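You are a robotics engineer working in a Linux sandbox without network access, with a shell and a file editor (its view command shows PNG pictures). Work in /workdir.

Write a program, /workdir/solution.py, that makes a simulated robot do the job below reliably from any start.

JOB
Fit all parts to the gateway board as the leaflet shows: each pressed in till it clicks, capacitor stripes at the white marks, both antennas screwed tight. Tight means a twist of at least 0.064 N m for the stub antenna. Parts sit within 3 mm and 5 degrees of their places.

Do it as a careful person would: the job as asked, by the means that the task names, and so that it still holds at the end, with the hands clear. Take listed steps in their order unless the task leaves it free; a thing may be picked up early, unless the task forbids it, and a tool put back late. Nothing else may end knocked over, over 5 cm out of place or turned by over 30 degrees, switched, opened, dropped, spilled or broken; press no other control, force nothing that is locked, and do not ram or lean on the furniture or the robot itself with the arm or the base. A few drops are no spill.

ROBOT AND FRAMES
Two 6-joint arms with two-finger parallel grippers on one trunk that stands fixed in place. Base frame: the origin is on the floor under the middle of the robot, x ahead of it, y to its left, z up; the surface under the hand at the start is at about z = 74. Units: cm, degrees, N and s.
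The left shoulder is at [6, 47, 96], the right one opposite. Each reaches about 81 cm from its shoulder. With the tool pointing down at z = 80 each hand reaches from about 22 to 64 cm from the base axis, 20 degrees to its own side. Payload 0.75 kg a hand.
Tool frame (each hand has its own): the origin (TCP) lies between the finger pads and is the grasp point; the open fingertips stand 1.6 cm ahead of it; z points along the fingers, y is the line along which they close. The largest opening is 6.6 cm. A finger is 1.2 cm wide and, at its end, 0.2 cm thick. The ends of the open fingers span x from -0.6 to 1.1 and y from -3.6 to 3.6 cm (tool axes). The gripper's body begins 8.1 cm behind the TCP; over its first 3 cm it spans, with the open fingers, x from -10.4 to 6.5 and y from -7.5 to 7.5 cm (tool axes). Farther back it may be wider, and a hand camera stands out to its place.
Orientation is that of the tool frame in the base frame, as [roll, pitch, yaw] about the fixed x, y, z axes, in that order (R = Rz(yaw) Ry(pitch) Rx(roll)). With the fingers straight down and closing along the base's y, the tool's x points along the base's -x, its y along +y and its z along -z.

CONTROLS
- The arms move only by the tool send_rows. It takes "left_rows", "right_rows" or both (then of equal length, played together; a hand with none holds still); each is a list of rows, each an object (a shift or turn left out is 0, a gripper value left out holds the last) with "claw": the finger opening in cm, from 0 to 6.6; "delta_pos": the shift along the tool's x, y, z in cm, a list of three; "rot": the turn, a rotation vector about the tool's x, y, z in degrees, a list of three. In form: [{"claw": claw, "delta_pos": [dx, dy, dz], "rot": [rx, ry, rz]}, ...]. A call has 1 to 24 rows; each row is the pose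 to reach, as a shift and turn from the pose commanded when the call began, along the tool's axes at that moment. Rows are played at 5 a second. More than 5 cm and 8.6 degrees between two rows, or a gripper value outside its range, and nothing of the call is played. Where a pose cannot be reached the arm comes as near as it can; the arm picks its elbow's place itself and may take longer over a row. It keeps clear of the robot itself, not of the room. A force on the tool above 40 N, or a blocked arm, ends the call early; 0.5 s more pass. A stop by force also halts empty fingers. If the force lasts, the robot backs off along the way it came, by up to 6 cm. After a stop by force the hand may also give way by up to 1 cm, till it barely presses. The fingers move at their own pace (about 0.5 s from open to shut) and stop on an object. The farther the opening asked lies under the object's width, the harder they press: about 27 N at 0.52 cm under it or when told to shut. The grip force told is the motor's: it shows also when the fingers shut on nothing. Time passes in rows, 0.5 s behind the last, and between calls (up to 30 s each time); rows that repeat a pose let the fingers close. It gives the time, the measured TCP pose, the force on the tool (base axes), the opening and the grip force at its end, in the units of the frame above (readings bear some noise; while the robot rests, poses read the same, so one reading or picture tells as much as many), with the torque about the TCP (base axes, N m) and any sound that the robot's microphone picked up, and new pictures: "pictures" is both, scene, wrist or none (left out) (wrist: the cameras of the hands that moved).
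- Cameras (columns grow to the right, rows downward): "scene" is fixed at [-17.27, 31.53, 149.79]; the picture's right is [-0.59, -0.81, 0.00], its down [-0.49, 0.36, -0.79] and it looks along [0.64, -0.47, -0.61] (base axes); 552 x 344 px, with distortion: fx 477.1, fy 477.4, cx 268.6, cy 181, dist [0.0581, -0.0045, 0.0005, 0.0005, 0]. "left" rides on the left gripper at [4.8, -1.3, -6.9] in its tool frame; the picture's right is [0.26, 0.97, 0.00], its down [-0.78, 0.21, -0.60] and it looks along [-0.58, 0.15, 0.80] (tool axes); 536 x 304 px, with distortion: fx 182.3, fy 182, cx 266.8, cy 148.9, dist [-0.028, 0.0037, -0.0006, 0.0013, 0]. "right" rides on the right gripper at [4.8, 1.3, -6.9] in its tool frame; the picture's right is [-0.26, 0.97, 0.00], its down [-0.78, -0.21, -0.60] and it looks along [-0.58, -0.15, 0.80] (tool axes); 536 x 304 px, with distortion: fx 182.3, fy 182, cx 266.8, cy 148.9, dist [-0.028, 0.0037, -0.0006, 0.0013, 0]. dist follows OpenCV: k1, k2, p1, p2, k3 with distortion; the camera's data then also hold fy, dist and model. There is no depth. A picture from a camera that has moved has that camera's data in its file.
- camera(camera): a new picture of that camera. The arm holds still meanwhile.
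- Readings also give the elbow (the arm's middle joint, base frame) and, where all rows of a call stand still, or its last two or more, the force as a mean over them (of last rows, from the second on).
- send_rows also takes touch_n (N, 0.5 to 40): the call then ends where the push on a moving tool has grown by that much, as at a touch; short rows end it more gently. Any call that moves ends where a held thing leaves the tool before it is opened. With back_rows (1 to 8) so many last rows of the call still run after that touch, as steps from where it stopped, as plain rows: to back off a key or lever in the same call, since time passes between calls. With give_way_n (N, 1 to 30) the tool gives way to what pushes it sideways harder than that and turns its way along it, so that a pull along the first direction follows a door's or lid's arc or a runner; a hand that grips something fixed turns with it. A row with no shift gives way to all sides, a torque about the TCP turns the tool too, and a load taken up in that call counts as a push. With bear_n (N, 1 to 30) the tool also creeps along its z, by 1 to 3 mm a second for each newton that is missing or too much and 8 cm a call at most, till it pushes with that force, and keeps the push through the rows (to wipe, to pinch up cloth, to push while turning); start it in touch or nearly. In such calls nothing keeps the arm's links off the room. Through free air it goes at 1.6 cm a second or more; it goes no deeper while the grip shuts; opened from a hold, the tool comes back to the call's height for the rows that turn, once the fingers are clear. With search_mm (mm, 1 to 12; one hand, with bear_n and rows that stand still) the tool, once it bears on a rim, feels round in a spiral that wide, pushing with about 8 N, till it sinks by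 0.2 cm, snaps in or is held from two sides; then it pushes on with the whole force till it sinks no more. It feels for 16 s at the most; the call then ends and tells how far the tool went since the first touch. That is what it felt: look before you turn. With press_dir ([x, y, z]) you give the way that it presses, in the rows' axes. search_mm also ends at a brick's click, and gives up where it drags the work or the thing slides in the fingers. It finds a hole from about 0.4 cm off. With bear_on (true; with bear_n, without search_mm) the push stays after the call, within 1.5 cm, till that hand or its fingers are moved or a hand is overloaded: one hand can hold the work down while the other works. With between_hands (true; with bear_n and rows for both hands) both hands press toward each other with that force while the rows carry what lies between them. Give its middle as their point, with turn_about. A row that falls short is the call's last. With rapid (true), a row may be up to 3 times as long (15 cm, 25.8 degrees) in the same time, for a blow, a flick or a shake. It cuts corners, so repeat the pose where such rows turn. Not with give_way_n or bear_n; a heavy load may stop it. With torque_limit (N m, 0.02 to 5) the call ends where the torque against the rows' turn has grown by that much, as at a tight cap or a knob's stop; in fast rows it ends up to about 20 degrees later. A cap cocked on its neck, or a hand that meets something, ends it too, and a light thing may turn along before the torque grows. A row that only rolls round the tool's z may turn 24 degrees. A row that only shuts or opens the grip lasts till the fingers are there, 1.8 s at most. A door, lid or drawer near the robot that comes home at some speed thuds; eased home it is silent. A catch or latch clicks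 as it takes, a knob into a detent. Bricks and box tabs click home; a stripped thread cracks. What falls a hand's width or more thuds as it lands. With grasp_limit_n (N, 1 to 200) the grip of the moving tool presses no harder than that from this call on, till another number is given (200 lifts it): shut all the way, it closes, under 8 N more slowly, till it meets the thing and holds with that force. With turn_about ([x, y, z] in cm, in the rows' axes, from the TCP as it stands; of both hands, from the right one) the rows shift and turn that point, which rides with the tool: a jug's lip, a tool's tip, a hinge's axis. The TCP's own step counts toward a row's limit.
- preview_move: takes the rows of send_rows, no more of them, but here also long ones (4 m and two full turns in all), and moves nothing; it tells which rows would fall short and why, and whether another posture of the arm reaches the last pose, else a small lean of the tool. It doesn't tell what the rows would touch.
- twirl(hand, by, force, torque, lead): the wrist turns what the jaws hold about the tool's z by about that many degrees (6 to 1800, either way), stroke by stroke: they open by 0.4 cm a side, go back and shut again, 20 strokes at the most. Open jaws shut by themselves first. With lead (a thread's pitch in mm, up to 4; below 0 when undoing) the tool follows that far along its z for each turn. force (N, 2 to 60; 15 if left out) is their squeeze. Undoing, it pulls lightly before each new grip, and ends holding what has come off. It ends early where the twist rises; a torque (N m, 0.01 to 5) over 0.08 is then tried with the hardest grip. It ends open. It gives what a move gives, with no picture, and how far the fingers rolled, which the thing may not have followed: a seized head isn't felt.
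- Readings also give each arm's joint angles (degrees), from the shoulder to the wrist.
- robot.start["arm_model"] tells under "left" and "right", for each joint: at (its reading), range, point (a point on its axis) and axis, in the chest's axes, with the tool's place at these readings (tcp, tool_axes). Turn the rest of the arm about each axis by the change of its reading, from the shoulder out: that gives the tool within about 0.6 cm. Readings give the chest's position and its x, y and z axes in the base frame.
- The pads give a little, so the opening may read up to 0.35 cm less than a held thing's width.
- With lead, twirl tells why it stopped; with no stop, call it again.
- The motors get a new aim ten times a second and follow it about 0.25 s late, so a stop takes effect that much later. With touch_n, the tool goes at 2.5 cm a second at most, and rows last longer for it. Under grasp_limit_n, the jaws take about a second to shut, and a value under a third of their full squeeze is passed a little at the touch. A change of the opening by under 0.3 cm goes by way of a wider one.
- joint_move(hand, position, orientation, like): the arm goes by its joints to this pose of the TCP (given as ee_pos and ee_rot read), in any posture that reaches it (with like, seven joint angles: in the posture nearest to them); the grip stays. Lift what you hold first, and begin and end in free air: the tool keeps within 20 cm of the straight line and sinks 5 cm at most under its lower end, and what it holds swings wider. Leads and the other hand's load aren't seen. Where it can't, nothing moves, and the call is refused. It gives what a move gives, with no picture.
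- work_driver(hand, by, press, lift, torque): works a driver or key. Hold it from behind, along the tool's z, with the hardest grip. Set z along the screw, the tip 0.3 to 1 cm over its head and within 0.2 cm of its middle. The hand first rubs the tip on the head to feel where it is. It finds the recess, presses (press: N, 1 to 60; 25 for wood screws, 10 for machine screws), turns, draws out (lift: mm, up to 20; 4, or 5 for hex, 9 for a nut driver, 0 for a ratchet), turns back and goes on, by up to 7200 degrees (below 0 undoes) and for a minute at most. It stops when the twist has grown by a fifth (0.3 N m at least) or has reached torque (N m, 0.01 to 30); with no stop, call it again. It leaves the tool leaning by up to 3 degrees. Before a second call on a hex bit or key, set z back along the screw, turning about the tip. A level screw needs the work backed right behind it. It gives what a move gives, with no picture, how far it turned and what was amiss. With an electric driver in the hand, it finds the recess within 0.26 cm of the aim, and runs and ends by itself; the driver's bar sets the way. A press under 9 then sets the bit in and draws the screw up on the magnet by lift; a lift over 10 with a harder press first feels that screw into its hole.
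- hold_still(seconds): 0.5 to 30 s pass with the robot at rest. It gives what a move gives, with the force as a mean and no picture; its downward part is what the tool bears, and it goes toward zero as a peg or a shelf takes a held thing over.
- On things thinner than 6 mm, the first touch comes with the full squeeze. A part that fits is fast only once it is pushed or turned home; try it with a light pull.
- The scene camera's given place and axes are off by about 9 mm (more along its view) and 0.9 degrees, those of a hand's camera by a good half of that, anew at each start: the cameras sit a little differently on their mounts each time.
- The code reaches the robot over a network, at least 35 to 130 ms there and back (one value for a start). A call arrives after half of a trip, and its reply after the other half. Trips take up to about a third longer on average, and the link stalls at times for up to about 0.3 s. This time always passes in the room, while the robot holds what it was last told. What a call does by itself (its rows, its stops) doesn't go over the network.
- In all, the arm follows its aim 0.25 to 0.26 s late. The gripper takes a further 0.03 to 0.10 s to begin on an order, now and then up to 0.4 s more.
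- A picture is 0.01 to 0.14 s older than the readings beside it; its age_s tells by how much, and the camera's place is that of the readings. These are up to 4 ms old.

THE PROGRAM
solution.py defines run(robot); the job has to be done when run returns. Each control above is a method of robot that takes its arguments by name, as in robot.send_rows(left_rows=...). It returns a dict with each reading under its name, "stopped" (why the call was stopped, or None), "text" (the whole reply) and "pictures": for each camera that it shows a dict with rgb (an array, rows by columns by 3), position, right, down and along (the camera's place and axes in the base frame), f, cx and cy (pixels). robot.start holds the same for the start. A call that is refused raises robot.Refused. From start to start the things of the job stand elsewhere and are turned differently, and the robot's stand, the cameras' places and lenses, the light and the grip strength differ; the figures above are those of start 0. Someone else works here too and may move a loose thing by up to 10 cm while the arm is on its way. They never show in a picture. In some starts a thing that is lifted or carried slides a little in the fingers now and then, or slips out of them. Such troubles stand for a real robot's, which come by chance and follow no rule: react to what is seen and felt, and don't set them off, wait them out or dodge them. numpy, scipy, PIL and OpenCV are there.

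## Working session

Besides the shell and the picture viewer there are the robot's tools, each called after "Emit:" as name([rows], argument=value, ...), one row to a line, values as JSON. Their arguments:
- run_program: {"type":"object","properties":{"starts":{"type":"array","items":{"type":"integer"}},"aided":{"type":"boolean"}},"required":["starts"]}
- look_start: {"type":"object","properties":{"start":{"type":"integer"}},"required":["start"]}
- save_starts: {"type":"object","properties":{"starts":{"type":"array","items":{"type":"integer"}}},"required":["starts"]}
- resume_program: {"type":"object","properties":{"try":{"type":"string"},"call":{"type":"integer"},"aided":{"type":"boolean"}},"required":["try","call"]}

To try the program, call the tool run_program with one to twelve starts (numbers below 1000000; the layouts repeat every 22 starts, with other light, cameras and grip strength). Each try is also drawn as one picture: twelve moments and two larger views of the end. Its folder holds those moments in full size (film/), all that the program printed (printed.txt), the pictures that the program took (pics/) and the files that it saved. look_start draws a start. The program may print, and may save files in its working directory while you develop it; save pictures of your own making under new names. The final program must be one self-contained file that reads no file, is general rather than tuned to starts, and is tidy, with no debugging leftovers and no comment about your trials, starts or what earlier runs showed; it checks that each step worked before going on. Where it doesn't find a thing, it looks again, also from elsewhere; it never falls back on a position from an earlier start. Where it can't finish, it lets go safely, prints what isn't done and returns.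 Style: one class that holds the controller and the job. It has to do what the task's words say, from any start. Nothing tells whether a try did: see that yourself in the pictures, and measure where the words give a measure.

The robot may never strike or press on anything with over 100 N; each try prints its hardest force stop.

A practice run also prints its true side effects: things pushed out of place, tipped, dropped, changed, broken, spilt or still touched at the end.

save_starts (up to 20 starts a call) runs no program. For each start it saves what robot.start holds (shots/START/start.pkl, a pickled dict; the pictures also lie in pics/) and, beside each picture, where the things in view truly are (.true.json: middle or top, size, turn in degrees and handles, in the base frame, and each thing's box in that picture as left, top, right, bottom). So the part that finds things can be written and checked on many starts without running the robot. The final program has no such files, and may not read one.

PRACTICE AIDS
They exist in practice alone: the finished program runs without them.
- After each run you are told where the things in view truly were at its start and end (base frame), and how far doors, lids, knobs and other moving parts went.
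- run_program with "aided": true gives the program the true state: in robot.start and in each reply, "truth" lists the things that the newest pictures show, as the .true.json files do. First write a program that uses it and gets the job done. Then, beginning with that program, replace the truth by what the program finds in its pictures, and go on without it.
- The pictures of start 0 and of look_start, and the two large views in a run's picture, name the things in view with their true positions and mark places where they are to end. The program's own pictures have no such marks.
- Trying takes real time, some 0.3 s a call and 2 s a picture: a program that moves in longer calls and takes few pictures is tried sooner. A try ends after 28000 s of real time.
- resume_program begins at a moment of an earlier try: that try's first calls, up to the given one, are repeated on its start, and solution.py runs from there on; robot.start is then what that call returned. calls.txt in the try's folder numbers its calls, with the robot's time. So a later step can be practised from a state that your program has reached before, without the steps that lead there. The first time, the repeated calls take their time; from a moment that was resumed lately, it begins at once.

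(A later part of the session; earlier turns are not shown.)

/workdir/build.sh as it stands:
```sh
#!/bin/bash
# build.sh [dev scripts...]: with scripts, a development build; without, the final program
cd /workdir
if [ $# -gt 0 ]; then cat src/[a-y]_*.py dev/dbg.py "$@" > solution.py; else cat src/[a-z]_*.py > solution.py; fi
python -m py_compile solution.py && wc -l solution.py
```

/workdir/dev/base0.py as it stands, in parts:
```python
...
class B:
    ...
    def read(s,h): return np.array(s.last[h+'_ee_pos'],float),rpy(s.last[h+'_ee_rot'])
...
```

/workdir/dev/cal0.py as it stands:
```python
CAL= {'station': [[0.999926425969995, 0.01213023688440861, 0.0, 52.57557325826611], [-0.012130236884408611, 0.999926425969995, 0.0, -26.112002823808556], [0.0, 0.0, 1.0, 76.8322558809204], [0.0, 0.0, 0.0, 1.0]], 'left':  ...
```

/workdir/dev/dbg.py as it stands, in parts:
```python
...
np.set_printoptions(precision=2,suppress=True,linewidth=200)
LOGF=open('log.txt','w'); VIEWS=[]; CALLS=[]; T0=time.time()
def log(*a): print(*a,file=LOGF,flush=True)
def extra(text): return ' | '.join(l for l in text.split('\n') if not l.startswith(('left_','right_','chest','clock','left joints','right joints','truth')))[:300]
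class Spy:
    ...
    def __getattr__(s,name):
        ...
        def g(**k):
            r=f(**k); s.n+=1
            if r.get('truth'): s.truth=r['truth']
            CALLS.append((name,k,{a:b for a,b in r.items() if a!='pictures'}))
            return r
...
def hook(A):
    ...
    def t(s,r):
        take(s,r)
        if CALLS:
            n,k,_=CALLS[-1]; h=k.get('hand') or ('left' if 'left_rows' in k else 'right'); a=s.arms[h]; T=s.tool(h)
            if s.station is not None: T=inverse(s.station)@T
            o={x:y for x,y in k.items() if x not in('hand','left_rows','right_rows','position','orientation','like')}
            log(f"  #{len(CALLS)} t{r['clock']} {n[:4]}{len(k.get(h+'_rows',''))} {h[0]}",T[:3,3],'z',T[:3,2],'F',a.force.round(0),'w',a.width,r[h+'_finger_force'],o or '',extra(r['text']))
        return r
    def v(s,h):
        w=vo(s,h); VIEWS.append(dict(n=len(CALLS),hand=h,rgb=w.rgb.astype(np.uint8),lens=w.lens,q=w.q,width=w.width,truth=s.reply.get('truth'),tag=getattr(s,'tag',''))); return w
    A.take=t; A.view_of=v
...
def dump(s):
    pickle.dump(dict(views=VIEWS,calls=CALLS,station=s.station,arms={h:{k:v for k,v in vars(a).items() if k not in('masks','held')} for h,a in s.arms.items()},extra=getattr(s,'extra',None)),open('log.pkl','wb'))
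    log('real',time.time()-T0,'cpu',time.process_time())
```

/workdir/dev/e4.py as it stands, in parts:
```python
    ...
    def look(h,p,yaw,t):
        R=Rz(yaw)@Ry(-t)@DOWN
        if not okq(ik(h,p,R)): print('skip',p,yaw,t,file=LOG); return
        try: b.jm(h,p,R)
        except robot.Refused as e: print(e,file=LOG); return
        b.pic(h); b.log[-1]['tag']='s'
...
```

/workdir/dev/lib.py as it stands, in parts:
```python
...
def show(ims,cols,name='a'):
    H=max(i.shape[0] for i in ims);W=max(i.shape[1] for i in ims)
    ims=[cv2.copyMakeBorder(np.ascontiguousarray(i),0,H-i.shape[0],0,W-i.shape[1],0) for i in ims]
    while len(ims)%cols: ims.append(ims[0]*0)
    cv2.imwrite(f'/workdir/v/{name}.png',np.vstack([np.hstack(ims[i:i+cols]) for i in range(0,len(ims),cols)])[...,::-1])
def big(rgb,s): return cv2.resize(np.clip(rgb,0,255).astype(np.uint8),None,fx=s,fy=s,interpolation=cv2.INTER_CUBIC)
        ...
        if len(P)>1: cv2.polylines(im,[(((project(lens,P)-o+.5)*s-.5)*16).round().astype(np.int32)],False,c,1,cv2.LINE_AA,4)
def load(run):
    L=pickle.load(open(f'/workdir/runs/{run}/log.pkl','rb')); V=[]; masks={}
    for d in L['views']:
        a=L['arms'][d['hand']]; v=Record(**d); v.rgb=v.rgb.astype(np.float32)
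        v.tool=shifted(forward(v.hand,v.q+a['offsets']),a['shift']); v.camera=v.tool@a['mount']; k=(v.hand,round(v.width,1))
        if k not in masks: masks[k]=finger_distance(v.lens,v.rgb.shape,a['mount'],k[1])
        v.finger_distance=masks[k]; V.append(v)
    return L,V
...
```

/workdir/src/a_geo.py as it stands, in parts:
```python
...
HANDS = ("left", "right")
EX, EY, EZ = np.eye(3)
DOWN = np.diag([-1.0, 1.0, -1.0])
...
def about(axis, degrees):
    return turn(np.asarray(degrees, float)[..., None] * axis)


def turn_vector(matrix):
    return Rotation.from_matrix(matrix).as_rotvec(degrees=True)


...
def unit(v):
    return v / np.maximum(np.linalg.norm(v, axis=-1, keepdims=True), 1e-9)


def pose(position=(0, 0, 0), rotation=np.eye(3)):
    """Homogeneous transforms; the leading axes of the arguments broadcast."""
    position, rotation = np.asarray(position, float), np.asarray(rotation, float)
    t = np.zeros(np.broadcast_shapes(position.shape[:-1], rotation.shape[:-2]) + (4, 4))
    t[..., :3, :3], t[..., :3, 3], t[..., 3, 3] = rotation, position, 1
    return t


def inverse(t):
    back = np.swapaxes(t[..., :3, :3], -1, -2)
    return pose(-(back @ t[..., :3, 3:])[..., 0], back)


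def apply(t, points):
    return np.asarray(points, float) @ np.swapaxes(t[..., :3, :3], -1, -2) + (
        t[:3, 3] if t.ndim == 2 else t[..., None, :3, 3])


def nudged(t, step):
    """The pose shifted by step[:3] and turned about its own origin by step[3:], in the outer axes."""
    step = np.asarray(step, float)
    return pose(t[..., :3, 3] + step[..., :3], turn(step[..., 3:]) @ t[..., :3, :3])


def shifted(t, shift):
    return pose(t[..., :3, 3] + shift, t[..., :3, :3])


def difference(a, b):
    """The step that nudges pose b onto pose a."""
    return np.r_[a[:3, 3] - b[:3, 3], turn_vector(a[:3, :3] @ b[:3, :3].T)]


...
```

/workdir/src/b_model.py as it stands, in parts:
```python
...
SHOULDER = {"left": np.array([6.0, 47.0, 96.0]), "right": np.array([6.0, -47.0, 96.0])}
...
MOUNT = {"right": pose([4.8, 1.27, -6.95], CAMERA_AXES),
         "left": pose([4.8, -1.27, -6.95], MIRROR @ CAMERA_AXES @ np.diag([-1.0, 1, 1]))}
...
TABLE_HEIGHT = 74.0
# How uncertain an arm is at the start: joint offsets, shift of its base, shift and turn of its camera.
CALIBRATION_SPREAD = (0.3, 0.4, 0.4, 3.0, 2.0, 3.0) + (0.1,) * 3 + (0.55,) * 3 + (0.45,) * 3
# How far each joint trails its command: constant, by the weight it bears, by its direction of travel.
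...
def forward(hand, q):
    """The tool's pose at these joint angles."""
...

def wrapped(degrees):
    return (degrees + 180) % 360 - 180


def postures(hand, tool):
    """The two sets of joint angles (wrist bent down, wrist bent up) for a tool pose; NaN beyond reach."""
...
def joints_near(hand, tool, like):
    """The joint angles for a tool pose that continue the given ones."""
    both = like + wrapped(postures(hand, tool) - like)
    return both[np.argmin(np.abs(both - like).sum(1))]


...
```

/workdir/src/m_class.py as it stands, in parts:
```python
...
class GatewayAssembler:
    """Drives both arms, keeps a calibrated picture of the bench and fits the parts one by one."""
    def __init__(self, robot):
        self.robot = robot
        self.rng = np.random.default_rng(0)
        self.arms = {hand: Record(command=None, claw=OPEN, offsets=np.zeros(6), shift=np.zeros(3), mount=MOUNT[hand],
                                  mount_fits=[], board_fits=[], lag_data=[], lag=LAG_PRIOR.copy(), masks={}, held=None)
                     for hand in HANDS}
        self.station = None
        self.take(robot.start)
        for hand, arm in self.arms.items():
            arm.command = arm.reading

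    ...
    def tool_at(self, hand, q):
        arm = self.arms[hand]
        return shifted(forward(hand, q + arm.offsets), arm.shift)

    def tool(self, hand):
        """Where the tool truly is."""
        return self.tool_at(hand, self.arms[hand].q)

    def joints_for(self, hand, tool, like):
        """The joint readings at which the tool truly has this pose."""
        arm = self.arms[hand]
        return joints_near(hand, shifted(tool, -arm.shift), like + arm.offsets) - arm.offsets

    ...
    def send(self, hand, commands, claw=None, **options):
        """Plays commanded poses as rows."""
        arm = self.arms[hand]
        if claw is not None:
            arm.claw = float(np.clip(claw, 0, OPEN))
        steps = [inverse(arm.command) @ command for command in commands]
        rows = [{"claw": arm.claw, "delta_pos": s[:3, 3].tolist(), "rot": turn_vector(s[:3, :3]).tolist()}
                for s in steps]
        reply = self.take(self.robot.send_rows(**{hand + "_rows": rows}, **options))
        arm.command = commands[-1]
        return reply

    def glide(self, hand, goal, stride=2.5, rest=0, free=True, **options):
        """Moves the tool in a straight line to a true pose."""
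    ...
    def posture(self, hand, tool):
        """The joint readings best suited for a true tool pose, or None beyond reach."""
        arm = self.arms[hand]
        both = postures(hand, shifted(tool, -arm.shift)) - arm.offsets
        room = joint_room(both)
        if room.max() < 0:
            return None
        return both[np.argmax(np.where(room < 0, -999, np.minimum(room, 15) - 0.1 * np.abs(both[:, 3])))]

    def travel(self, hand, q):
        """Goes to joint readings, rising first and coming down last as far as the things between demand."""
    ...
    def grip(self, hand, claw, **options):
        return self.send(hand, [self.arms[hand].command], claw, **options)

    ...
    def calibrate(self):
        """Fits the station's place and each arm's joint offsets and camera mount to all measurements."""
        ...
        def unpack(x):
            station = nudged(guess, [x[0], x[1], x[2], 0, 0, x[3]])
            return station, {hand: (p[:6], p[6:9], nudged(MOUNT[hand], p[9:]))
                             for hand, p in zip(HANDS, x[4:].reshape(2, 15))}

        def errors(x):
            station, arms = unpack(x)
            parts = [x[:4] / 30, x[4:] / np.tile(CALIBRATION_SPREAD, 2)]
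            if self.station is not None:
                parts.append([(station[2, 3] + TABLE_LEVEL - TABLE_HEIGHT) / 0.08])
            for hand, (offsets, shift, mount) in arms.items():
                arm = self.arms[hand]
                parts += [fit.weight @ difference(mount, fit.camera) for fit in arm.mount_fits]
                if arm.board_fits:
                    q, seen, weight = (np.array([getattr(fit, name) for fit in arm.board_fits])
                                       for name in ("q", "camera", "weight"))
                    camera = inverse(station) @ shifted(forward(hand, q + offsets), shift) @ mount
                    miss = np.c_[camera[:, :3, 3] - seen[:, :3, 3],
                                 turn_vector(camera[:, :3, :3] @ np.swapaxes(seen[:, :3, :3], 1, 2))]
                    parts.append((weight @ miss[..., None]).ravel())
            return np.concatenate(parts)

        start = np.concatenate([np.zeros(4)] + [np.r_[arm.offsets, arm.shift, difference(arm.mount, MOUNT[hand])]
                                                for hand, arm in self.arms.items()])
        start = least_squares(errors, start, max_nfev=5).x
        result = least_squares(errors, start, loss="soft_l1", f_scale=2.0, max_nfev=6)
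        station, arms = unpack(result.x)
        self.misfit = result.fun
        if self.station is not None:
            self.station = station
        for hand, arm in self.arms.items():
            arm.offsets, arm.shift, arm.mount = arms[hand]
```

```bash
cd /workdir; python - <<'E'
import re
p='src/m_class.py'; s=open(p).read()
s=s.replace("offsets=np.zeros(6), shift=np.zeros(3), mount","offsets=np.zeros(6), base=np.eye(4), mount")
s=s.replace("return shifted(forward(hand, q + arm.offsets), arm.shift)","return arm.base @ forward(hand, q + arm.offsets)")
s=s.replace("joints_near(hand, shifted(tool, -arm.shift), like","joints_near(hand, inverse(arm.base) @ tool, like")
s=s.replace("postures(hand, shifted(tool, -arm.shift))","postures(hand, inverse(arm.base) @ tool)")
s=s.replace("""{hand: (p[:6], p[6:9], nudged(MOUNT[hand], p[9:]))
                             for hand, p in zip(HANDS, x[4:].reshape(2, 15))}""","""{hand: (p[:6], base_pose(hand, p[6:12]), nudged(MOUNT[hand], p[12:]))
                             for hand, p in zip(HANDS, x[4:].reshape(2, 18))}""")
s=s.replace("(offsets, shift, mount) in","(offsets, base, mount) in").replace("inverse(station) @ shifted(forward(hand, q + offsets), shift) @ mount","inverse(station) @ base @ forward(hand, q + offsets) @ mount")
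s=s.replace("""        start = np.concatenate([np.zeros(4)] + [np.r_[arm.offsets, arm.shift, difference(arm.mount, MOUNT[hand])]
                                                for hand, arm in self.arms.items()])
""","""        start = np.r_[np.zeros(4), self.calibration]
""")
s=s.replace("        self.misfit = result.fun\n","        self.misfit, self.calibration = result.fun, result.x[4:]\n").replace("arm.offsets, arm.shift, arm.mount = arms","arm.offsets, arm.base, arm.mount = arms")
s=s.replace("        self.station = None\n","        self.station = None\n        self.calibration = np.zeros(36)\n",1)
open(p,'w').write(s)
p='src/b_model.py'; s=open(p).read()
s=s.replace("""joint offsets, shift of its base, shift and turn of its camera.
CALIBRATION_SPREAD = (0.3, 0.4, 0.4, 3.0, 2.0, 3.0) + (0.1,) * 3 + (0.55,) * 3 + (0.45,) * 3""","""joint offsets, shift and turn of its base and of its camera.
CALIBRATION_SPREAD = (0.1, 0.4, 0.4, 3.0, 2.0, 3.0, 0.5, 0.5, 0.3, 0.35, 0.35, 0.8) + (0.55,) * 3 + (0.45,) * 3""")
s=s.replace('''def wrapped(degrees):''','''def base_pose(hand, step):
    """The transform that shifts a whole arm and turns it about its shoulder."""
    return nudged(pose(SHOULDER[hand]), step) @ pose(-SHOULDER[hand])


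def wrapped(degrees):''')
open(p,'w').write(s)
p='dev/dbg.py'; s=open(p).read()
s=s.replace("rgb=w.rgb.astype(np.uint8),","rgb=cv2.imencode('.webp',w.rgb.astype(np.uint8),[cv2.IMWRITE_WEBP_QUALITY,101 if LOSSLESS else 97])[1].tobytes(),tool=w.tool,camera=w.camera,")
s=s.replace("LOGF=open","LOSSLESS=True\nLOGF=open")
s=s.replace("""    pickle.dump(dict(views=VIEWS,calls""","""    for i in range(0,len(VIEWS),100): pickle.dump(VIEWS[i:i+100],open(f'views{i//100}.pkl','wb'))
    pickle.dump(dict(calibration=s.calibration,calls""")
s=s.replace("{a:b for a,b in r.items() if a!='pictures'}","{a:b for a,b in r.items() if a not in('pictures','truth')}")
open(p,'w').write(s)
p='dev/lib.py'; s=open(p).read()
s=s.replace("""    for d in L['views']:
        a=L['arms'][d['hand']]; v=Record(**d); v.rgb=v.rgb.astype(np.float32)
        v.tool=shifted(forward(v.hand,v.q+a['offsets']),a['shift']);""","""    if 'views' not in L: L['views']=[d for f in sorted(glob.glob(f'/workdir/runs/{run}/views*.pkl')) for d in pickle.load(open(f,'rb'))]
    for d in (L['views'] if pick is None else [L['views'][i] for i in pick]):
        a=L['arms'][d['hand']]; v=Record(**d)
        if isinstance(v.rgb,bytes): v.rgb=cv2.imdecode(np.frombuffer(v.rgb,np.uint8),1)
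        v.rgb=v.rgb.astype(np.float32)
        v.tool=(a['base'] if 'base' in a else pose(a['shift']))@forward(v.hand,v.q+a['offsets']);""").replace("def load(run):","def load(run,pick=None):")
open(p,'w').write(s)
E
cat > dev/t7.py <<'E'
from lib import *
import sys
L=pickle.load(open(f'../runs/{sys.argv[1]}/log.pkl','rb'))
s=GatewayAssembler.__new__(GatewayAssembler); s.station=L['station']; s.arms={h:Record(**a) for h,a in L['arms'].items()}; s.calibration=np.zeros(36)
s.arms['left'].board_fits=[]
if len(sys.argv)>2: s.arms['right'].board_fits=s.arms['right'].board_fits[:int(sys.argv[2])]
s.calibrate(); s.calibrate(); a=s.arms['right']; print(len(a.board_fits),s.station[:3,3],turn_vector(s.station[:3,:3]),s.calibration[18:],np.sqrt(np.mean(s.misfit[41:]**2)),file=sys.stderr)
print('CAL=',{'station':s.station.tolist(),**{h:{k:getattr(a,k).tolist() for k in('offsets','base','mount','lag')} for h,a in s.arms.items()}})
E
cd dev; python t7.py 006_start12 >/dev/null;python t7.py 006_start13 >/dev/null; python t7.py 006_start0 > cal0.py; python -c "
import cv2,numpy as np,time
im=cv2.imread('../shots/0/pics/000_right.png'); t=time.time(); b=cv2.imencode('.webp',im,[cv2.IMWRITE_WEBP_QUALITY,101])[1]; print(len(b),time.time()-t, np.abs(cv2.imdecode(b,1).astype(int)-im).max()); t=time.time();print(len(cv2.imencode('.png',im)[1]),time.time()-t,len(cv2.imencode('.jpg',im,[cv2.IMWRITE_JPEG_QUALITY,98,cv2.IMWRITE_JPEG_SAMPLING_FACTOR,cv2.IMWRITE_JPEG_SAMPLING_FACTOR_444])[1]))"
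```

```text
137000 0.27487802505493164 0
218871 0.01026296615600586 838619 [ 48.844 -10.067  76.792] [0.    0.    0.056] [ 0.    -0.281 -0.067 -0.061 -2.273  3.839  0.    -0.     0.119  0.001  0.26   0.     0.123  0.631 -1.184 -0.274  0.431  0.288] 0.5169486290301483
10 [ 53.562 -26.914  76.792] [ 0.     0.    -1.771] [-0.     0.049  0.036 -5.503  0.219 -1.923  0.    -0.     0.114 -0.325 -0.182 -0.    -0.787 -0.331  0.996  0.4   -0.06  -0.312] 0.7427117100931399
10 [ 52.711 -26.063  76.799] [ 0.     0.    -0.943] [-0.    -0.047 -0.143 -2.928  2.15  -4.284 -0.     0.     0.011 -0.332 -0.046 -0.     0.025  0.232 -0.229  0.308 -0.449  0.291] 0.7075382351382258
```

```bash
cd /workdir; sed -i "s/cv2.imencode('.webp',w.rgb.astype(np.uint8),\[cv2.IMWRITE_WEBP_QUALITY,101 if LOSSLESS else 97\])/cv2.imencode('.png',w.rgb.astype(np.uint8))/; /^LOSSLESS/d" dev/dbg.py
cat > dev/phys0.py <<'E'
TRUE0=pose([53.0,-25.0,76.8])
def tilted(yaw,lean): return about(EZ,yaw)@about(EY,-lean)@DOWN
def goto(s,h,T):
    q=s.posture(h,T)
    if q is None: log('skip',h,T[:3,3]); return False
    s.travel(h,q); return True
def preset(s,d):
    s.station=np.array(d['station'])
    for h in HANDS:
        for k in ('offsets','base','mount','lag'): setattr(s.arms[h],k,np.array(d[h][k]))
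def mine(s,p): return apply(s.station@inverse(TRUE0),p)
def tr(s,name,near):
    c=[dict(t,centre=mine(s,t['centre']),yaw=t['yaw']+turn_vector(s.station[:3,:3])[2]) for t in s.robot.truth if t['name']==name]; t=min(c,key=lambda t:np.linalg.norm(np.array(t['centre'][:2])-near[:2])); return t
def inhand(s,h,name):
    T=s.tool(h); t=tr(s,name,T[:3,3]); log('TRUTH',name,'in tool',apply(inverse(T),t['centre']),'in board',apply(inverse(s.station),t['centre']),'yaw',t['yaw'],'tilt',t['tilt']); return t
def lookat(s,h,p,R,dist=12):
    T=pose(np.array(p)-R@(s.arms[h].mount[:3,3]+dist*unit(np.array([-.42,-.11,1]))),R)
    try:
        if goto(s,h,T): return s.look(h)
    except Trouble as e: log('trouble',e)
E
cat > dev/x3.py <<'E'
def run(robot):
    s=GatewayAssembler(Spy(robot)); preset(s,CAL); h='right'; a=s.arms[h]; s.extra=[]
    try:
        goto(s,'left',pose([25,45,100],DOWN))
        for yaw,lean in ((0,0),(20,30),(20,-30),(110,30),(110,-30)):
            R=tilted(yaw,lean); G=pose(np.array([38.5,-29.5,74.3])-R@[.35,0,1.55],R); log('press',yaw,lean)
            goto(s,h,shifted(G,7*EZ)); s.glide(h,shifted(G,2*EZ),claw=0); s.glide(h,G,.6); c=a.command
            for d in np.r_[np.arange(0,3.1,.3),np.arange(2.7,-.7,-.3)]:
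                r=s.send(h,[shifted(c,-d*EZ)]*2); s.extra.append((yaw,lean,d,a.q.copy(),joints_near(h,a.command,a.q),r['right_wrist_force'],r['right_ft_torque']))
                if r['stopped']: break
            s.glide(h,shifted(G,7*EZ),free=False)
        s.grip(h,6.6)
        for p in ((7,-21.5),(7,-28),(1,-21.5),(1,-35),(1,-42),(-5,-21.5),(-5,-42),(-9,-14.5)):
            s.tag=str(p)
            for yaw,lean in ((0,0),(90,0)):
                lookat(s,h,apply(s.station,[*p,-1.5]),tilted(yaw,lean),13)
        s.tag='ant'
        for yaw,lean in ((0,-15),(90,-15),(180,-15),(-90,-15)): lookat(s,h,apply(s.station,[-4.4,-35.5,0]),tilted(yaw,lean),15)
        for n,p in (('fuse',(55.2,-55.4,74.7)),('cap',(33.8,-40.4,75.1)),('card',(65.9,-59.2,74.8)),('can',(39.7,-47.1,74.6)),('plug',(46.3,-75.4,75.2)),('relay',(29.4,-61.6,75.7)),('sink',(27.8,-9.3,75))):
            s.tag=n
            for yaw,lean in ((0,0),(90,-10),(170,-20),(-90,-10)): lookat(s,h,mine(s,p),tilted(yaw,lean),12)
    except Exception: log(traceback.format_exc())
    dump(s)
E
./build.sh dev/cal0.py dev/phys0.py dev/x3.py
```

```text
866 solution.py
```

Emit:
run_program(starts=[0], aided=true)

```text
start 0: the program ran to its end; ended at 13 s after 12 calls; force stops 1, the hardest at 40 N; side effects: none; picture: runs/008_start0/film.png
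truly, at the start (base frame, cm): medium shield can middle [53.1, 21.1, 74.9], turned 135.0 degrees; small shield can middle [39.7, -47.1, 74.6], turned 29.0 degrees; long shield can middle [44.9, 11.1, 75.0], turned -87.0 degrees; heat sink middle [61.7, -70.5, 75.4], turned -7.0 degrees; heat sink middle [27.8, -9.3, 75.0], turned -2.0 degrees; blade fuse middle [55.2, -55.4, 74.7], turned -122.0 degrees; blade fuse middle [57.4, -8.4, 74.6], turned -84.0 degrees; three-way terminal plug middle [66.3, -35.7, 75.2], turned 34.0 degrees; four-way terminal plug middle [68.8, -16.6, 75.2], turned -12.0 degrees; five-way terminal plug middle [46.3, -75.4, 75.2], turned 38.0 degrees; plug-in relay middle [34.9, 0.2, 75.7], turned 88.0 degrees; plug-in relay middle [29.4, -61.6, 75.7], turned 65.0 degrees; plug-in relay middle [33.6, -20.5, 75.7], turned 96.0 degrees; capacitor middle [66.4, -48.9, 75.1], turned -135.0 degrees; capacitor middle [33.8, -40.4, 75.1], turned -65.0 degrees; radio card middle [65.9, -59.2, 74.8], turned 134.0 degrees
truly, at the end (base frame, cm): medium shield can middle [53.1, 21.1, 74.9], turned 135.0 degrees; small shield can middle [39.7, -47.1, 74.6], turned 29.0 degrees; long shield can middle [44.9, 11.1, 75.0], turned -87.0 degrees; heat sink middle [61.7, -70.5, 75.4], turned -7.0 degrees; heat sink middle [27.8, -9.3, 75.0], turned -2.0 degrees; blade fuse middle [55.2, -55.4, 74.7], turned -122.0 degrees; blade fuse middle [57.4, -8.4, 74.6], turned -84.0 degrees; three-way terminal plug middle [66.3, -35.7, 75.2], turned 34.0 degrees; four-way terminal plug middle [68.8, -16.6, 75.2], turned -12.0 degrees; five-way terminal plug middle [46.3, -75.4, 75.2], turned 38.0 degrees; plug-in relay middle [34.9, 0.2, 75.7], turned 88.0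 degrees; plug-in relay middle [29.4, -61.6, 75.7], turned 65.0 degrees; plug-in relay middle [33.6, -20.5, 75.7], turned 96.0 degrees; capacitor middle [66.4, -48.9, 75.1], turned -135.0 degrees; capacitor middle [33.8, -40.4, 75.1], turned -65.0 degrees; radio card middle [51.7, 5.5, 75.1], turned 89.0 degrees
```

```bash
cd /workdir; cut -c1-250 runs/008_start0/log.txt
```

```text
  #1 t1.9 join0 l [-28.89  70.48  23.31] z [ 0.01 -0.   -1.  ] F [ 5. -3.  3.] w 6.59 0.1  
press 0 0
  #2 t3.5 join0 r [-13.91  -3.66   7.05] z [-0.01  0.   -1.  ] F [1. 1. 3.] w 6.62 0.1  
  #3 t4.3 send1 r [-13.8   -3.63   6.04] z [-0.  0. -1.] F [1. 2. 4.] w 6.62 0.0  
  #4 t5.4 send2 r [-13.68  -3.68   1.22] z [ 0. -0. -1.] F [2. 2. 3.] w 0.0 21.3  
  #5 t6.8 send4 r [-13.72  -3.74  -0.94] z [ 0. -0. -1.] F [2. 1. 3.] w 0.0 20.6  
  #6 t7.8 send2 r [-13.73  -3.74  -0.96] z [ 0. -0. -1.] F [3. 1. 3.] w 0.0 21.4  
  #7 t8.8 send2 r [-13.76  -3.73  -1.1 ] z [ 0. -0. -1.] F [ 0. -1. 11.] w 0.0 21.3  
  #8 t9.8 send2 r [-13.75  -3.73  -1.11] z [ 0. -0. -1.] F [-1. -2. 16.] w 0.0 20.8  
  #9 t10.8 send2 r [-13.75  -3.73  -1.12] z [ 0. -0. -1.] F [-4. -4. 23.] w 0.0 21.2  
  #10 t11.8 send2 r [-13.74  -3.73  -1.14] z [ 0. -0. -1.] F [-7. -5. 33.] w 0.0 21.5  
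  #11 t13.1 send2 r [-13.73  -3.56  -1.09] z [ 0.01  0.   -1.  ] F [-1.  0.  2.] w 0.0 0.1  stops so far: 1, the hardest at 40 N | stopped in row 2 (right hand): the force on the tool passed its limit at 40 N (the readings are from after the stop); t
Traceback (most recent call last):
  File "solution.py", line 854, in run
    s.glide(h,shifted(G,7*EZ),free=False)
    ~~~~~~~^^^^^^^^^^^^^^^^^^^^^^^^^^^^^^
  File "solution.py", line 630, in glide
    reply = self.send(hand, commands, **options)
  File "solution.py", line 606, in send
    reply = self.take(self.robot.send_rows(**{hand + "_rows": rows}, **options))
                      ~~~~~~~~~~~~~~~~~~~~^^^^^^^^^^^^^^^^^^^^^^^^^^^^^^^^^^^^^
  File "solution.py", line 800, in g
    r=f(**k); s.n+=1
Refused: row 1 steps farther than a row can; nothing moved

real 6.60849928855896 cpu 1.261870944
```

```bash
cd /workdir; python - <<'E'
p='src/m_class.py'; s=open(p).read()
s=s.replace("        arm.command = commands[-1]\n","        arm.command = arm.reading if reply[\"stopped\"] else commands[-1]\n")
s=s.replace("        arm.command = command\n","        arm.command = arm.reading if reply[\"stopped\"] else command\n")
open(p,'w').write(s)
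p='dev/x3.py'; s=open(p).read()
a=s.index("            for d in np.r_"); b=s.index("            s.glide(h,shifted(G,7*EZ),free")
s=s[:a]+"""            d=0; step=.25
            while d>-.6:
                r=s.send(h,[shifted(c,-d*EZ)]*2); s.extra.append((yaw,lean,d,a.q.copy(),joints_near(h,a.command,a.q),r['right_wrist_force'],r['right_ft_torque']))
                if r['stopped']: break
                if a.force[2]>24 or d>2.9: step=-.25
                d+=step
"""+s[b:]
open(p,'w').write(s)
E
grep -o "stopped in row.*" runs/008_start0/log.txt; python -c "
import pickle; L=pickle.load(open('runs/008_start0/log.pkl','rb')); print(L['calls'][10][2]['text'][-700:])"; ./build.sh dev/cal0.py dev/phys0.py dev/x3.py
```

```text
stopped in row 2 (right hand): the force on the tool passed its limit at 40 N (the readings are from after the stop); the commanded pose is now the measured one
 0.2, 80.7, 5.8]
left_elbow: [-4.3, 48.06, 124.42]
right_ee_pos: [39.2, -28.48, 75.73]
right_ee_rot: [177.1, 1.0, 173.3]
right_wrist_force: [-0.8, 0.3, 2.1]
right_ft_torque: [0.06, -0.03, -0.05]
right_grip_width: 0.0
right_finger_force: 0.1
right_joint angles: [28.2, 27.8, 0.0, 115.6, 3.3, 34.2, 32.1]
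right_elbow: [23.17, -37.76, 119.83]
right joints allow a turn about the tool's z of: [140.0, -200.0]
chest position: [0.0, 0.0, 96.01]
chest axes: [[1.0, 0.0, 0.0], [0.0, 1.0, 0.0], [0.0, 0.0, 1.0]]
stops so far: 1, the hardest at 40 N
stopped in row 2 (right hand): the force on the tool passed its limit at 40 N (the readings are from after the stop); the commanded pose is now the measured one
869 solution.py
```

Emit:
run_program(starts=[0], aided=true)

```text
start 0: the program ran to its end; ended at 20 s after 17 calls; force stops 0; side effects: none; picture: runs/009_start0/film.png
truly, at the start (base frame, cm): medium shield can middle [53.1, 21.1, 74.9], turned 135.0 degrees; small shield can middle [39.7, -47.1, 74.6], turned 29.0 degrees; long shield can middle [44.9, 11.1, 75.0], turned -87.0 degrees; heat sink middle [61.7, -70.5, 75.4], turned -7.0 degrees; heat sink middle [27.8, -9.3, 75.0], turned -2.0 degrees; blade fuse middle [55.2, -55.4, 74.7], turned -122.0 degrees; blade fuse middle [57.4, -8.4, 74.6], turned -84.0 degrees; three-way terminal plug middle [66.3, -35.7, 75.2], turned 34.0 degrees; four-way terminal plug middle [68.8, -16.6, 75.2], turned -12.0 degrees; five-way terminal plug middle [46.3, -75.4, 75.2], turned 38.0 degrees; plug-in relay middle [34.9, 0.2, 75.7], turned 88.0 degrees; plug-in relay middle [29.4, -61.6, 75.7], turned 65.0 degrees; plug-in relay middle [33.6, -20.5, 75.7], turned 96.0 degrees; capacitor middle [66.4, -48.9, 75.1], turned -135.0 degrees; capacitor middle [33.8, -40.4, 75.1], turned -65.0 degrees; radio card middle [65.9, -59.2, 74.8], turned 134.0 degrees
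truly, at the end (base frame, cm): medium shield can middle [53.1, 21.1, 74.9], turned 135.0 degrees; small shield can middle [39.7, -47.1, 74.6], turned 29.0 degrees; long shield can middle [44.9, 11.1, 75.0], turned -87.0 degrees; heat sink middle [61.7, -70.5, 75.4], turned -7.0 degrees; heat sink middle [27.8, -9.3, 75.0], turned -2.0 degrees; blade fuse middle [57.4, -8.4, 74.6], turned -84.0 degrees; three-way terminal plug middle [66.3, -35.7, 75.2], turned 34.0 degrees; four-way terminal plug middle [68.8, -16.6, 75.2], turned -12.0 degrees; five-way terminal plug middle [46.3, -75.4, 75.2], turned 38.0 degrees; plug-in relay middle [34.9, 0.2, 75.7], turned 88.0 degrees; plug-in relay middle [29.4, -61.6, 75.7], turned 65.0 degrees; plug-in relay middle [33.6, -20.5, 75.7], turned 96.0 degrees; capacitor middle [33.8, -40.4, 75.1], turned -65.0 degrees; radio card middle [65.9, -59.2, 74.8], turned 134.0 degrees; radio card middle [51.7, 5.5, 75.1], turned 89.0 degrees; stub antenna middle [48.5, -3.7, 77.4], turned -90.0 degrees
```

```bash
cd /workdir; cut -c1-250 runs/009_start0/log.txt | tail -22
```

```text
  #7 t9.3 send2 r [-13.86  -3.79  -1.1 ] z [-0.01 -0.   -1.  ] F [-3. -2. 10.] w 0.0 21.3  
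  #8 t10.3 send2 r [-13.85  -3.79  -1.11] z [-0.01 -0.   -1.  ] F [-3. -4. 14.] w 0.0 20.8  
  #9 t11.3 send2 r [-13.84  -3.79  -1.12] z [-0.01 -0.   -1.  ] F [-5. -4. 21.] w 0.0 21.4  
  #10 t12.3 send2 r [-13.84  -3.79  -1.14] z [-0.01 -0.   -1.  ] F [-10.  -7.  29.] w 0.0 21.3  
  #11 t13.3 send2 r [-13.84  -3.79  -1.13] z [-0.01 -0.   -1.  ] F [-10.  -5.  23.] w 0.0 21.1  
  #12 t14.3 send2 r [-13.84  -3.79  -1.12] z [-0.01 -0.   -1.  ] F [-7. -5. 18.] w 0.0 21.4  
  #13 t15.4 send2 r [-13.85  -3.79  -1.11] z [-0.01 -0.   -1.  ] F [-2. -3. 10.] w 0.0 21.0  
  #14 t16.4 send2 r [-13.86  -3.79  -1.1 ] z [-0.01 -0.   -1.  ] F [ 1. -1.  6.] w 0.0 20.9  
  #15 t17.4 send2 r [-13.86  -3.79  -1.09] z [-0.01 -0.   -1.  ] F [3. 0. 2.] w 0.0 21.7  
  #16 t18.6 send2 r [-13.97  -3.8   -1.09] z [-0.01 -0.   -1.  ] F [ 5.  2. -4.] w 0.0 21.3  
  #17 t19.8 send3 r [-13.88  -3.68   6.13] z [ 0.  0. -1.] F [-2.  1. -6.] w 0.0 21.4  
press 20 30
skip right [ 38.06 -29.66  82.82]
Traceback (most recent call last):
  File "solution.py", line 850, in run
    goto(s,h,shifted(G,7*EZ)); s.glide(h,shifted(G,2*EZ),claw=0); s.glide(h,G,.6); c=a.command
                               ~~~~~~~^^^^^^^^^^^^^^^^^^^^^^^^^^
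  File "solution.py", line 621, in glide
    raise Trouble("the %s hand cannot go straight to its goal" % hand)
RuntimeError: the right hand cannot go straight to its goal

real 11.998318433761597 cpu 1.25817772
```

```bash
cd /workdir; sed -i 's/((0,0),(20,30),(20,-30),(110,30),(110,-30))/((-44,0),(-44,30),(-44,-30),(46,30),(46,-30))/; s/\[38.5,-29.5,74.3\]/[40,-83,74.3]/; s/goto(s,h,shifted(G,7\*EZ)); s.glide/if not goto(s,h,shifted(G,7*EZ)): continue\n            s.glide/' dev/x3.py; ./build.sh dev/cal0.py dev/phys0.py dev/x3.py
```

```text
870 solution.py
```

Emit:
run_program(starts=[0])

```text
start 0: the program ran to its end; ended at 236 s after 193 calls; force stops 0; side effects: none; picture: runs/010_start0/film.png
truly, at the start (base frame, cm): medium shield can middle [53.1, 21.1, 74.9], turned 135.0 degrees; small shield can middle [39.7, -47.1, 74.6], turned 29.0 degrees; long shield can middle [44.9, 11.1, 75.0], turned -87.0 degrees; heat sink middle [61.7, -70.5, 75.4], turned -7.0 degrees; heat sink middle [27.8, -9.3, 75.0], turned -2.0 degrees; blade fuse middle [55.2, -55.4, 74.7], turned -122.0 degrees; blade fuse middle [57.4, -8.4, 74.6], turned -84.0 degrees; three-way terminal plug middle [66.3, -35.7, 75.2], turned 34.0 degrees; four-way terminal plug middle [68.8, -16.6, 75.2], turned -12.0 degrees; five-way terminal plug middle [46.3, -75.4, 75.2], turned 38.0 degrees; plug-in relay middle [34.9, 0.2, 75.7], turned 88.0 degrees; plug-in relay middle [29.4, -61.6, 75.7], turned 65.0 degrees; plug-in relay middle [33.6, -20.5, 75.7], turned 96.0 degrees; capacitor middle [66.4, -48.9, 75.1], turned -135.0 degrees; capacitor middle [33.8, -40.4, 75.1], turned -65.0 degrees; radio card middle [65.9, -59.2, 74.8], turned 134.0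 degrees
truly, at the end (base frame, cm): medium shield can middle [53.1, 21.1, 74.9], turned 135.0 degrees; small shield can middle [39.7, -47.1, 74.6], turned 29.0 degrees; long shield can middle [44.9, 11.1, 75.0], turned -87.0 degrees; heat sink middle [61.7, -70.5, 75.4], turned -7.0 degrees; heat sink middle [27.8, -9.3, 75.0], turned -2.0 degrees; blade fuse middle [55.2, -55.4, 74.7], turned -122.0 degrees; blade fuse middle [57.4, -8.4, 74.6], turned -84.0 degrees; three-way terminal plug middle [66.3, -35.7, 75.2], turned 34.0 degrees; four-way terminal plug middle [68.8, -16.6, 75.2], turned -12.0 degrees; five-way terminal plug middle [46.3, -75.4, 75.2], turned 38.0 degrees; plug-in relay middle [34.9, 0.2, 75.7], turned 88.0 degrees; plug-in relay middle [29.4, -61.6, 75.7], turned 65.0 degrees; plug-in relay middle [33.6, -20.5, 75.7], turned 96.0 degrees; capacitor middle [66.4, -48.9, 75.1], turned -135.0 degrees; capacitor middle [33.8, -40.4, 75.1], turned -65.0 degrees; radio card middle [65.9, -59.2, 74.8], turned 134.0 degrees
```

```bash
cd /workdir/dev; grep -c . ../runs/010_start0/log.txt; grep -E "skip|trouble|real|Trace" ../runs/010_start0/log.txt; cat > t10.py <<'E'
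from lib import *
np.set_printoptions(precision=2)
L=pickle.load(open('../runs/010_start0/log.pkl','rb'))
def jac(h,q):
    T=forward(h,q); return np.array([np.r_[d[:3]/100,np.radians(d[3:])]/np.radians(.01) for d in (difference(forward(h,q+.01*e),T) for e in np.eye(6))]).T
last=None; rows=[]
for yaw,lean,d,q,c,F,M in L['extra']:
    if (yaw,lean)!=last: print(yaw,lean,q); last=(yaw,lean); T0=forward('right',q); i=0
    J=jac('right',q); tau=J.T@np.r_[F,M]; T=forward('right',q); tip=apply(T,[.35,0,1.55])-apply(T0,[.35,0,1.55])
    rows.append((q-c,tau,yaw*100+lean))
    if i%2==0: print(f'{d:5.2f}','e',q-c,'tau',tau,'F',np.array(F),'tip',tip)
    i+=1
e,t,g=map(np.array,zip(*rows))
for j in range(6):
    A=np.c_[np.radians(e[:,j]),g[:,None]==np.unique(g)]; x=np.linalg.lstsq(A,t[:,j],rcond=None)[0]; print(j,x,(t[:,j]-A@x).std(),t[:,j].std())
E
python t10.py
```

```text
230
skip right [ 40.78 -83.75  82.47]
skip right [ 52.98 -55.95  78.23]
trouble the right hand cannot go straight to its goal
skip right [ 65.25 -60.76  78.63]
skip right [ 63.62 -59.92  78.33]
skip right [ 64.75 -61.33  78.53]
Traceback (most recent call last):
real 115.8312156200409 cpu 3.558952686
-44 0 [-46.56 -33.74  69.24   3.25  52.77   1.77]
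 0.00 e [-0.01  0.65 -0.39  0.11  0.41  0.3 ] tau [-0.48 -1.84 -1.26 -0.15 -0.2   0.02] F [ 0.4 -1.7  3.3] tip [0. 0. 0.]
 0.50 e [ 0.    0.15 -0.15  0.09  0.56  0.33] tau [ 0.54 -4.63 -2.43  0.24  0.01  0.05] F [1.5 0.1 9.3] tip [-0.02  0.03 -0.17]
 1.00 e [ 0.01 -0.43 -0.06  0.07  0.96  0.36] tau [-0.38 -6.4  -2.19 -0.09  0.95  0.  ] F [-2.4  1.3 14.8] tip [-0.01  0.02 -0.2 ]
 1.50 e [-0.   -0.91 -0.14  0.04  1.51  0.4 ] tau [ 0.1  -8.9  -1.23  0.06  2.58  0.06] F [-7.1  7.6 23.2] tip [ 0.01 -0.01 -0.25]
 1.50 e [-0.01 -0.9  -0.16  0.04  1.53  0.39] tau [ 0.22 -9.84 -2.92  0.12  1.68  0.06] F [-3.8  4.6 23.2] tip [ 0.01 -0.02 -0.25]
 1.00 e [-0.01 -0.39 -0.04  0.07  0.8   0.34] tau [-0.17 -8.09 -3.14  0.02  0.75  0.06] F [-1.9  1.6 17.8] tip [ 0.01 -0.02 -0.24]
 0.50 e [-0.05  0.19 -0.13  0.22  0.4   0.19] tau [ 0.2  -5.16 -3.04  0.1  -0.32  0.06] F [ 1.8 -1.1  9.7] tip [-0.   -0.   -0.21]
 0.00 e [-0.05  0.73 -0.14  0.24 -0.12  0.15] tau [ 0.58 -3.2  -3.32  0.24 -1.26  0.06] F [ 5.4 -3.7  3.8] tip [-0.   -0.   -0.17]
-0.50 e [-0.06  1.3  -0.17  0.27 -0.47  0.11] tau [ 0.37 -1.41 -3.79  0.16 -2.34  0.03] F [ 8.3 -7.3 -2. ] tip [-0.05  0.04 -0.16]
-44 30 [-47.3  -44.98  99.9   22.1    3.9  -17.6 ]
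 0.00 e [-0.1  -0.05  0.95  0.5   0.64 -0.49] tau [ 0.17 -2.2   3.1   0.    1.48  0.03] F [-9.3 10.3 10.6] tip [0. 0. 0.]
 0.50 e [-0.04 -0.67  0.9  -2.94  1.01  3.23] tau [-0.28 -6.16  2.27 -0.01  1.38  0.03] F [-12.8  12.6  21. ] tip [ 0.14 -0.07 -0.01]
 1.00 e [-0.2  -1.29  0.85 -4.67  1.23  4.88] tau [-1.17 -8.33  1.92 -0.04  1.26  0.02] F [-16.   13.1  26.9] tip [ 0.24 -0.27  0.04]
 0.50 e [-0.3  -0.52  0.84  4.48  0.56 -4.47] tau [-0.77 -5.68  1.86 -0.03  0.85  0.01] F [-12.2  10.7  18.7] tip [ 0.15 -0.3   0.01]
 0.00 e [-0.1   0.15  0.78  3.85 -0.   -3.98] tau [ 0.63 -2.23  1.63  0.06  0.78  0.07] F [-5.5  7.9  8.3] tip [ 0.16 -0.22  0.04]
-0.50 e [ 0.06  0.9   0.5   1.37 -0.13 -1.36] tau [0.4  0.94 0.98 0.01 0.29 0.01] F [-0.6  1.9 -1.6] tip [ 0.19 -0.13  0.03]
46 30 [ -58.38  -28.62   64.76   34.96   63.98 -116.55]
 0.00 e [ 0.11  0.41  0.68 -0.48  0.46  0.28] tau [ 1.29 -1.27  3.09 -0.29  2.99  0.08] F [-7.7 12.1  8.4] tip [0. 0. 0.]
 0.50 e [ 0.03 -0.05  0.61 -0.48  1.07  0.41] tau [ 0.42 -4.1   0.68  0.16  2.47  0.11] F [-6.   7.5 12.6] tip [ 0.   -0.02 -0.02]
 1.00 e [-0.06 -0.66  0.86 -0.32  1.32  0.46] tau [-0.69 -6.88 -1.48  0.58  2.11  0.18] F [-5.2  3.3 17.1] tip [ 0.01 -0.04 -0.04]
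 1.50 e [-0.16 -1.12  0.83 -0.17  1.85  0.64] tau [-0.27 -7.87  1.79 -0.05  4.8   0.18] F [-14.9  15.4  24.6] tip [ 0.04 -0.07 -0.05]
 1.00 e [-0.19 -0.47  0.63  0.04  1.59  0.37] tau [-0.05 -6.04  1.51  0.09  3.85  0.15] F [-11.5  12.4  19.1] tip [ 0.04 -0.07 -0.03]
 0.50 e [-0.19  0.13  0.51  0.15  1.24 -0.02] tau [-0.16 -4.13  0.78  0.07  2.38  0.02] F [-7.6  7.8 12.5] tip [ 0.03 -0.06 -0.02]
 0.00 e [-0.15  0.67  0.45  0.18  0.83 -0.15] tau [-0.54 -3.27 -2.31  0.63 -0.13 -0.02] F [ 1.4 -3.5  5.6] tip [ 0.02 -0.04  0.01]
-0.50 e [-0.11  1.2   0.42  0.12  0.35 -0.1 ] tau [-0.19 -0.58 -0.8   0.18 -0.27 -0.05] F [ 1.1 -2.   0.4] tip [-0.01 -0.04  0.  ]
46 -30 [-33.79 -29.78  67.85 -30.44  60.26 -57.48]
 0.00 e [ 0.21  0.19  0.93  0.33  0.3  -0.49] tau [-0.82 -0.86  3.81  0.45  3.21 -0.06] F [-12.5   9.6   8.6] tip [0. 0. 0.]
 0.50 e [ 0.29 -0.33  0.98  0.24  0.79 -0.33] tau [-0.45 -3.03  3.45  0.32  3.82 -0.09] F [-13.8  11.8  14.1] tip [ 0.01 -0.01 -0.03]
 1.00 e [ 0.37 -0.76  0.9   0.15  1.46 -0.37] tau [-0.31 -5.84  3.01  0.14  4.68 -0.12] F [-15.9  14.2  21.3] tip [ 0.   -0.04 -0.06]
 1.50 e [ 0.45 -1.31  1.03  0.05  1.88 -0.45] tau [ 0.24 -8.74  1.62 -0.19  4.82 -0.19] F [-15.1  14.8  27.2] tip [ 0.01 -0.05 -0.1 ]
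 1.00 e [ 0.49 -0.68  0.88 -0.19  1.54 -0.08] tau [ 0.68 -7.42  0.59 -0.27  3.45 -0.13] F [-10.3  11.4  21.7] tip [ 0.01 -0.04 -0.08]
 0.50 e [ 0.44 -0.07  0.68 -0.13  1.24 -0.06] tau [-0.06 -3.34  2.26  0.2   3.1   0.03] F [-10.5  10.   13. ] tip [-0.   -0.03 -0.05]
 0.00 e [ 0.4   0.52  0.51 -0.09  0.89 -0.09] tau [ 0.05 -2.13  2.15  0.23  2.49  0.01] F [-8.6  8.4  9.4] tip [-0.   -0.02 -0.02]
-0.50 e [ 0.35  1.11  0.42 -0.09  0.47  0.09] tau [ 0.23 -0.98  1.56  0.22  1.51 -0.02] F [-5.4  5.7  5.2] tip [-0.02 -0.   -0.02]
0 [194.49   0.16   0.18  -1.21   0.31] 0.3682973670347006 0.4801682969806229
1 [208.89  -5.53  -3.22  -3.44  -4.32] 0.9234265989359353 2.690025239833884
2 [129.98  -2.03  -0.04   0.05  -0.75] 1.1247255903804654 2.13003657071296
3 [ 0.78  0.07 -0.02  0.1   0.13] 0.19101702947266277 0.197666668014733
4 [105.65  -0.77  -0.05   1.2    0.41] 0.7975336149135864 1.6961428039732969
5 [ 0.19  0.04  0.02 -0.06  0.09] 0.05389608777707347 0.07790765748924233
```

```bash
cd /workdir/dev; tail -12 ../runs/010_start0/log.txt | cut -c1-200; cat > t11.py <<'E'
from lib import *
L,V=load('010_start0')
print([(i,v.tag) for i,v in enumerate(V)])
show([big(v.rgb[0:200,150:400],1.5) for v in V[:20]],5)
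E
python t11.py
```

```text
    reply = self.take(self.robot.send_rows(**{hand + "_rows": rows}, **options))
                      ~~~~~~~~~~~~~~~~~~~~^^^^^^^^^^^^^^^^^^^^^^^^^^^^^^^^^^^^^
  File "solution.py", line 800, in g
    r=f(**k); s.n+=1
           ~~~~~~~~~~~~^^
Refused: row 1 steps farther than a row can; nothing moved

real 115.8312156200409 cpu 3.558952686
[(0, '(7, -21.5)'), (1, '(7, -21.5)'), (2, '(7, -28)'), (3, '(7, -28)'), (4, '(1, -21.5)'), (5, '(1, -21.5)'), (6, '(1, -35)'), (7, '(1, -35)'), (8, '(1, -42)'), (9, '(1, -42)'), (10, '(-5, -21.5)'), (11, '(-5, -21.5)'), (12, '(-5, -42)'), (13, '(-5, -42)'), (14, '(-9, -14.5)'), (15, '(-9, -14.5)'), (16, 'ant'), (17, 'ant'), (18, 'ant'), (19, 'ant'), (20, 'fuse'), (21, 'fuse'), (22, 'fuse'), (23, 'cap'), (24, 'cap'), (25, 'cap'), (26, 'card')]
```

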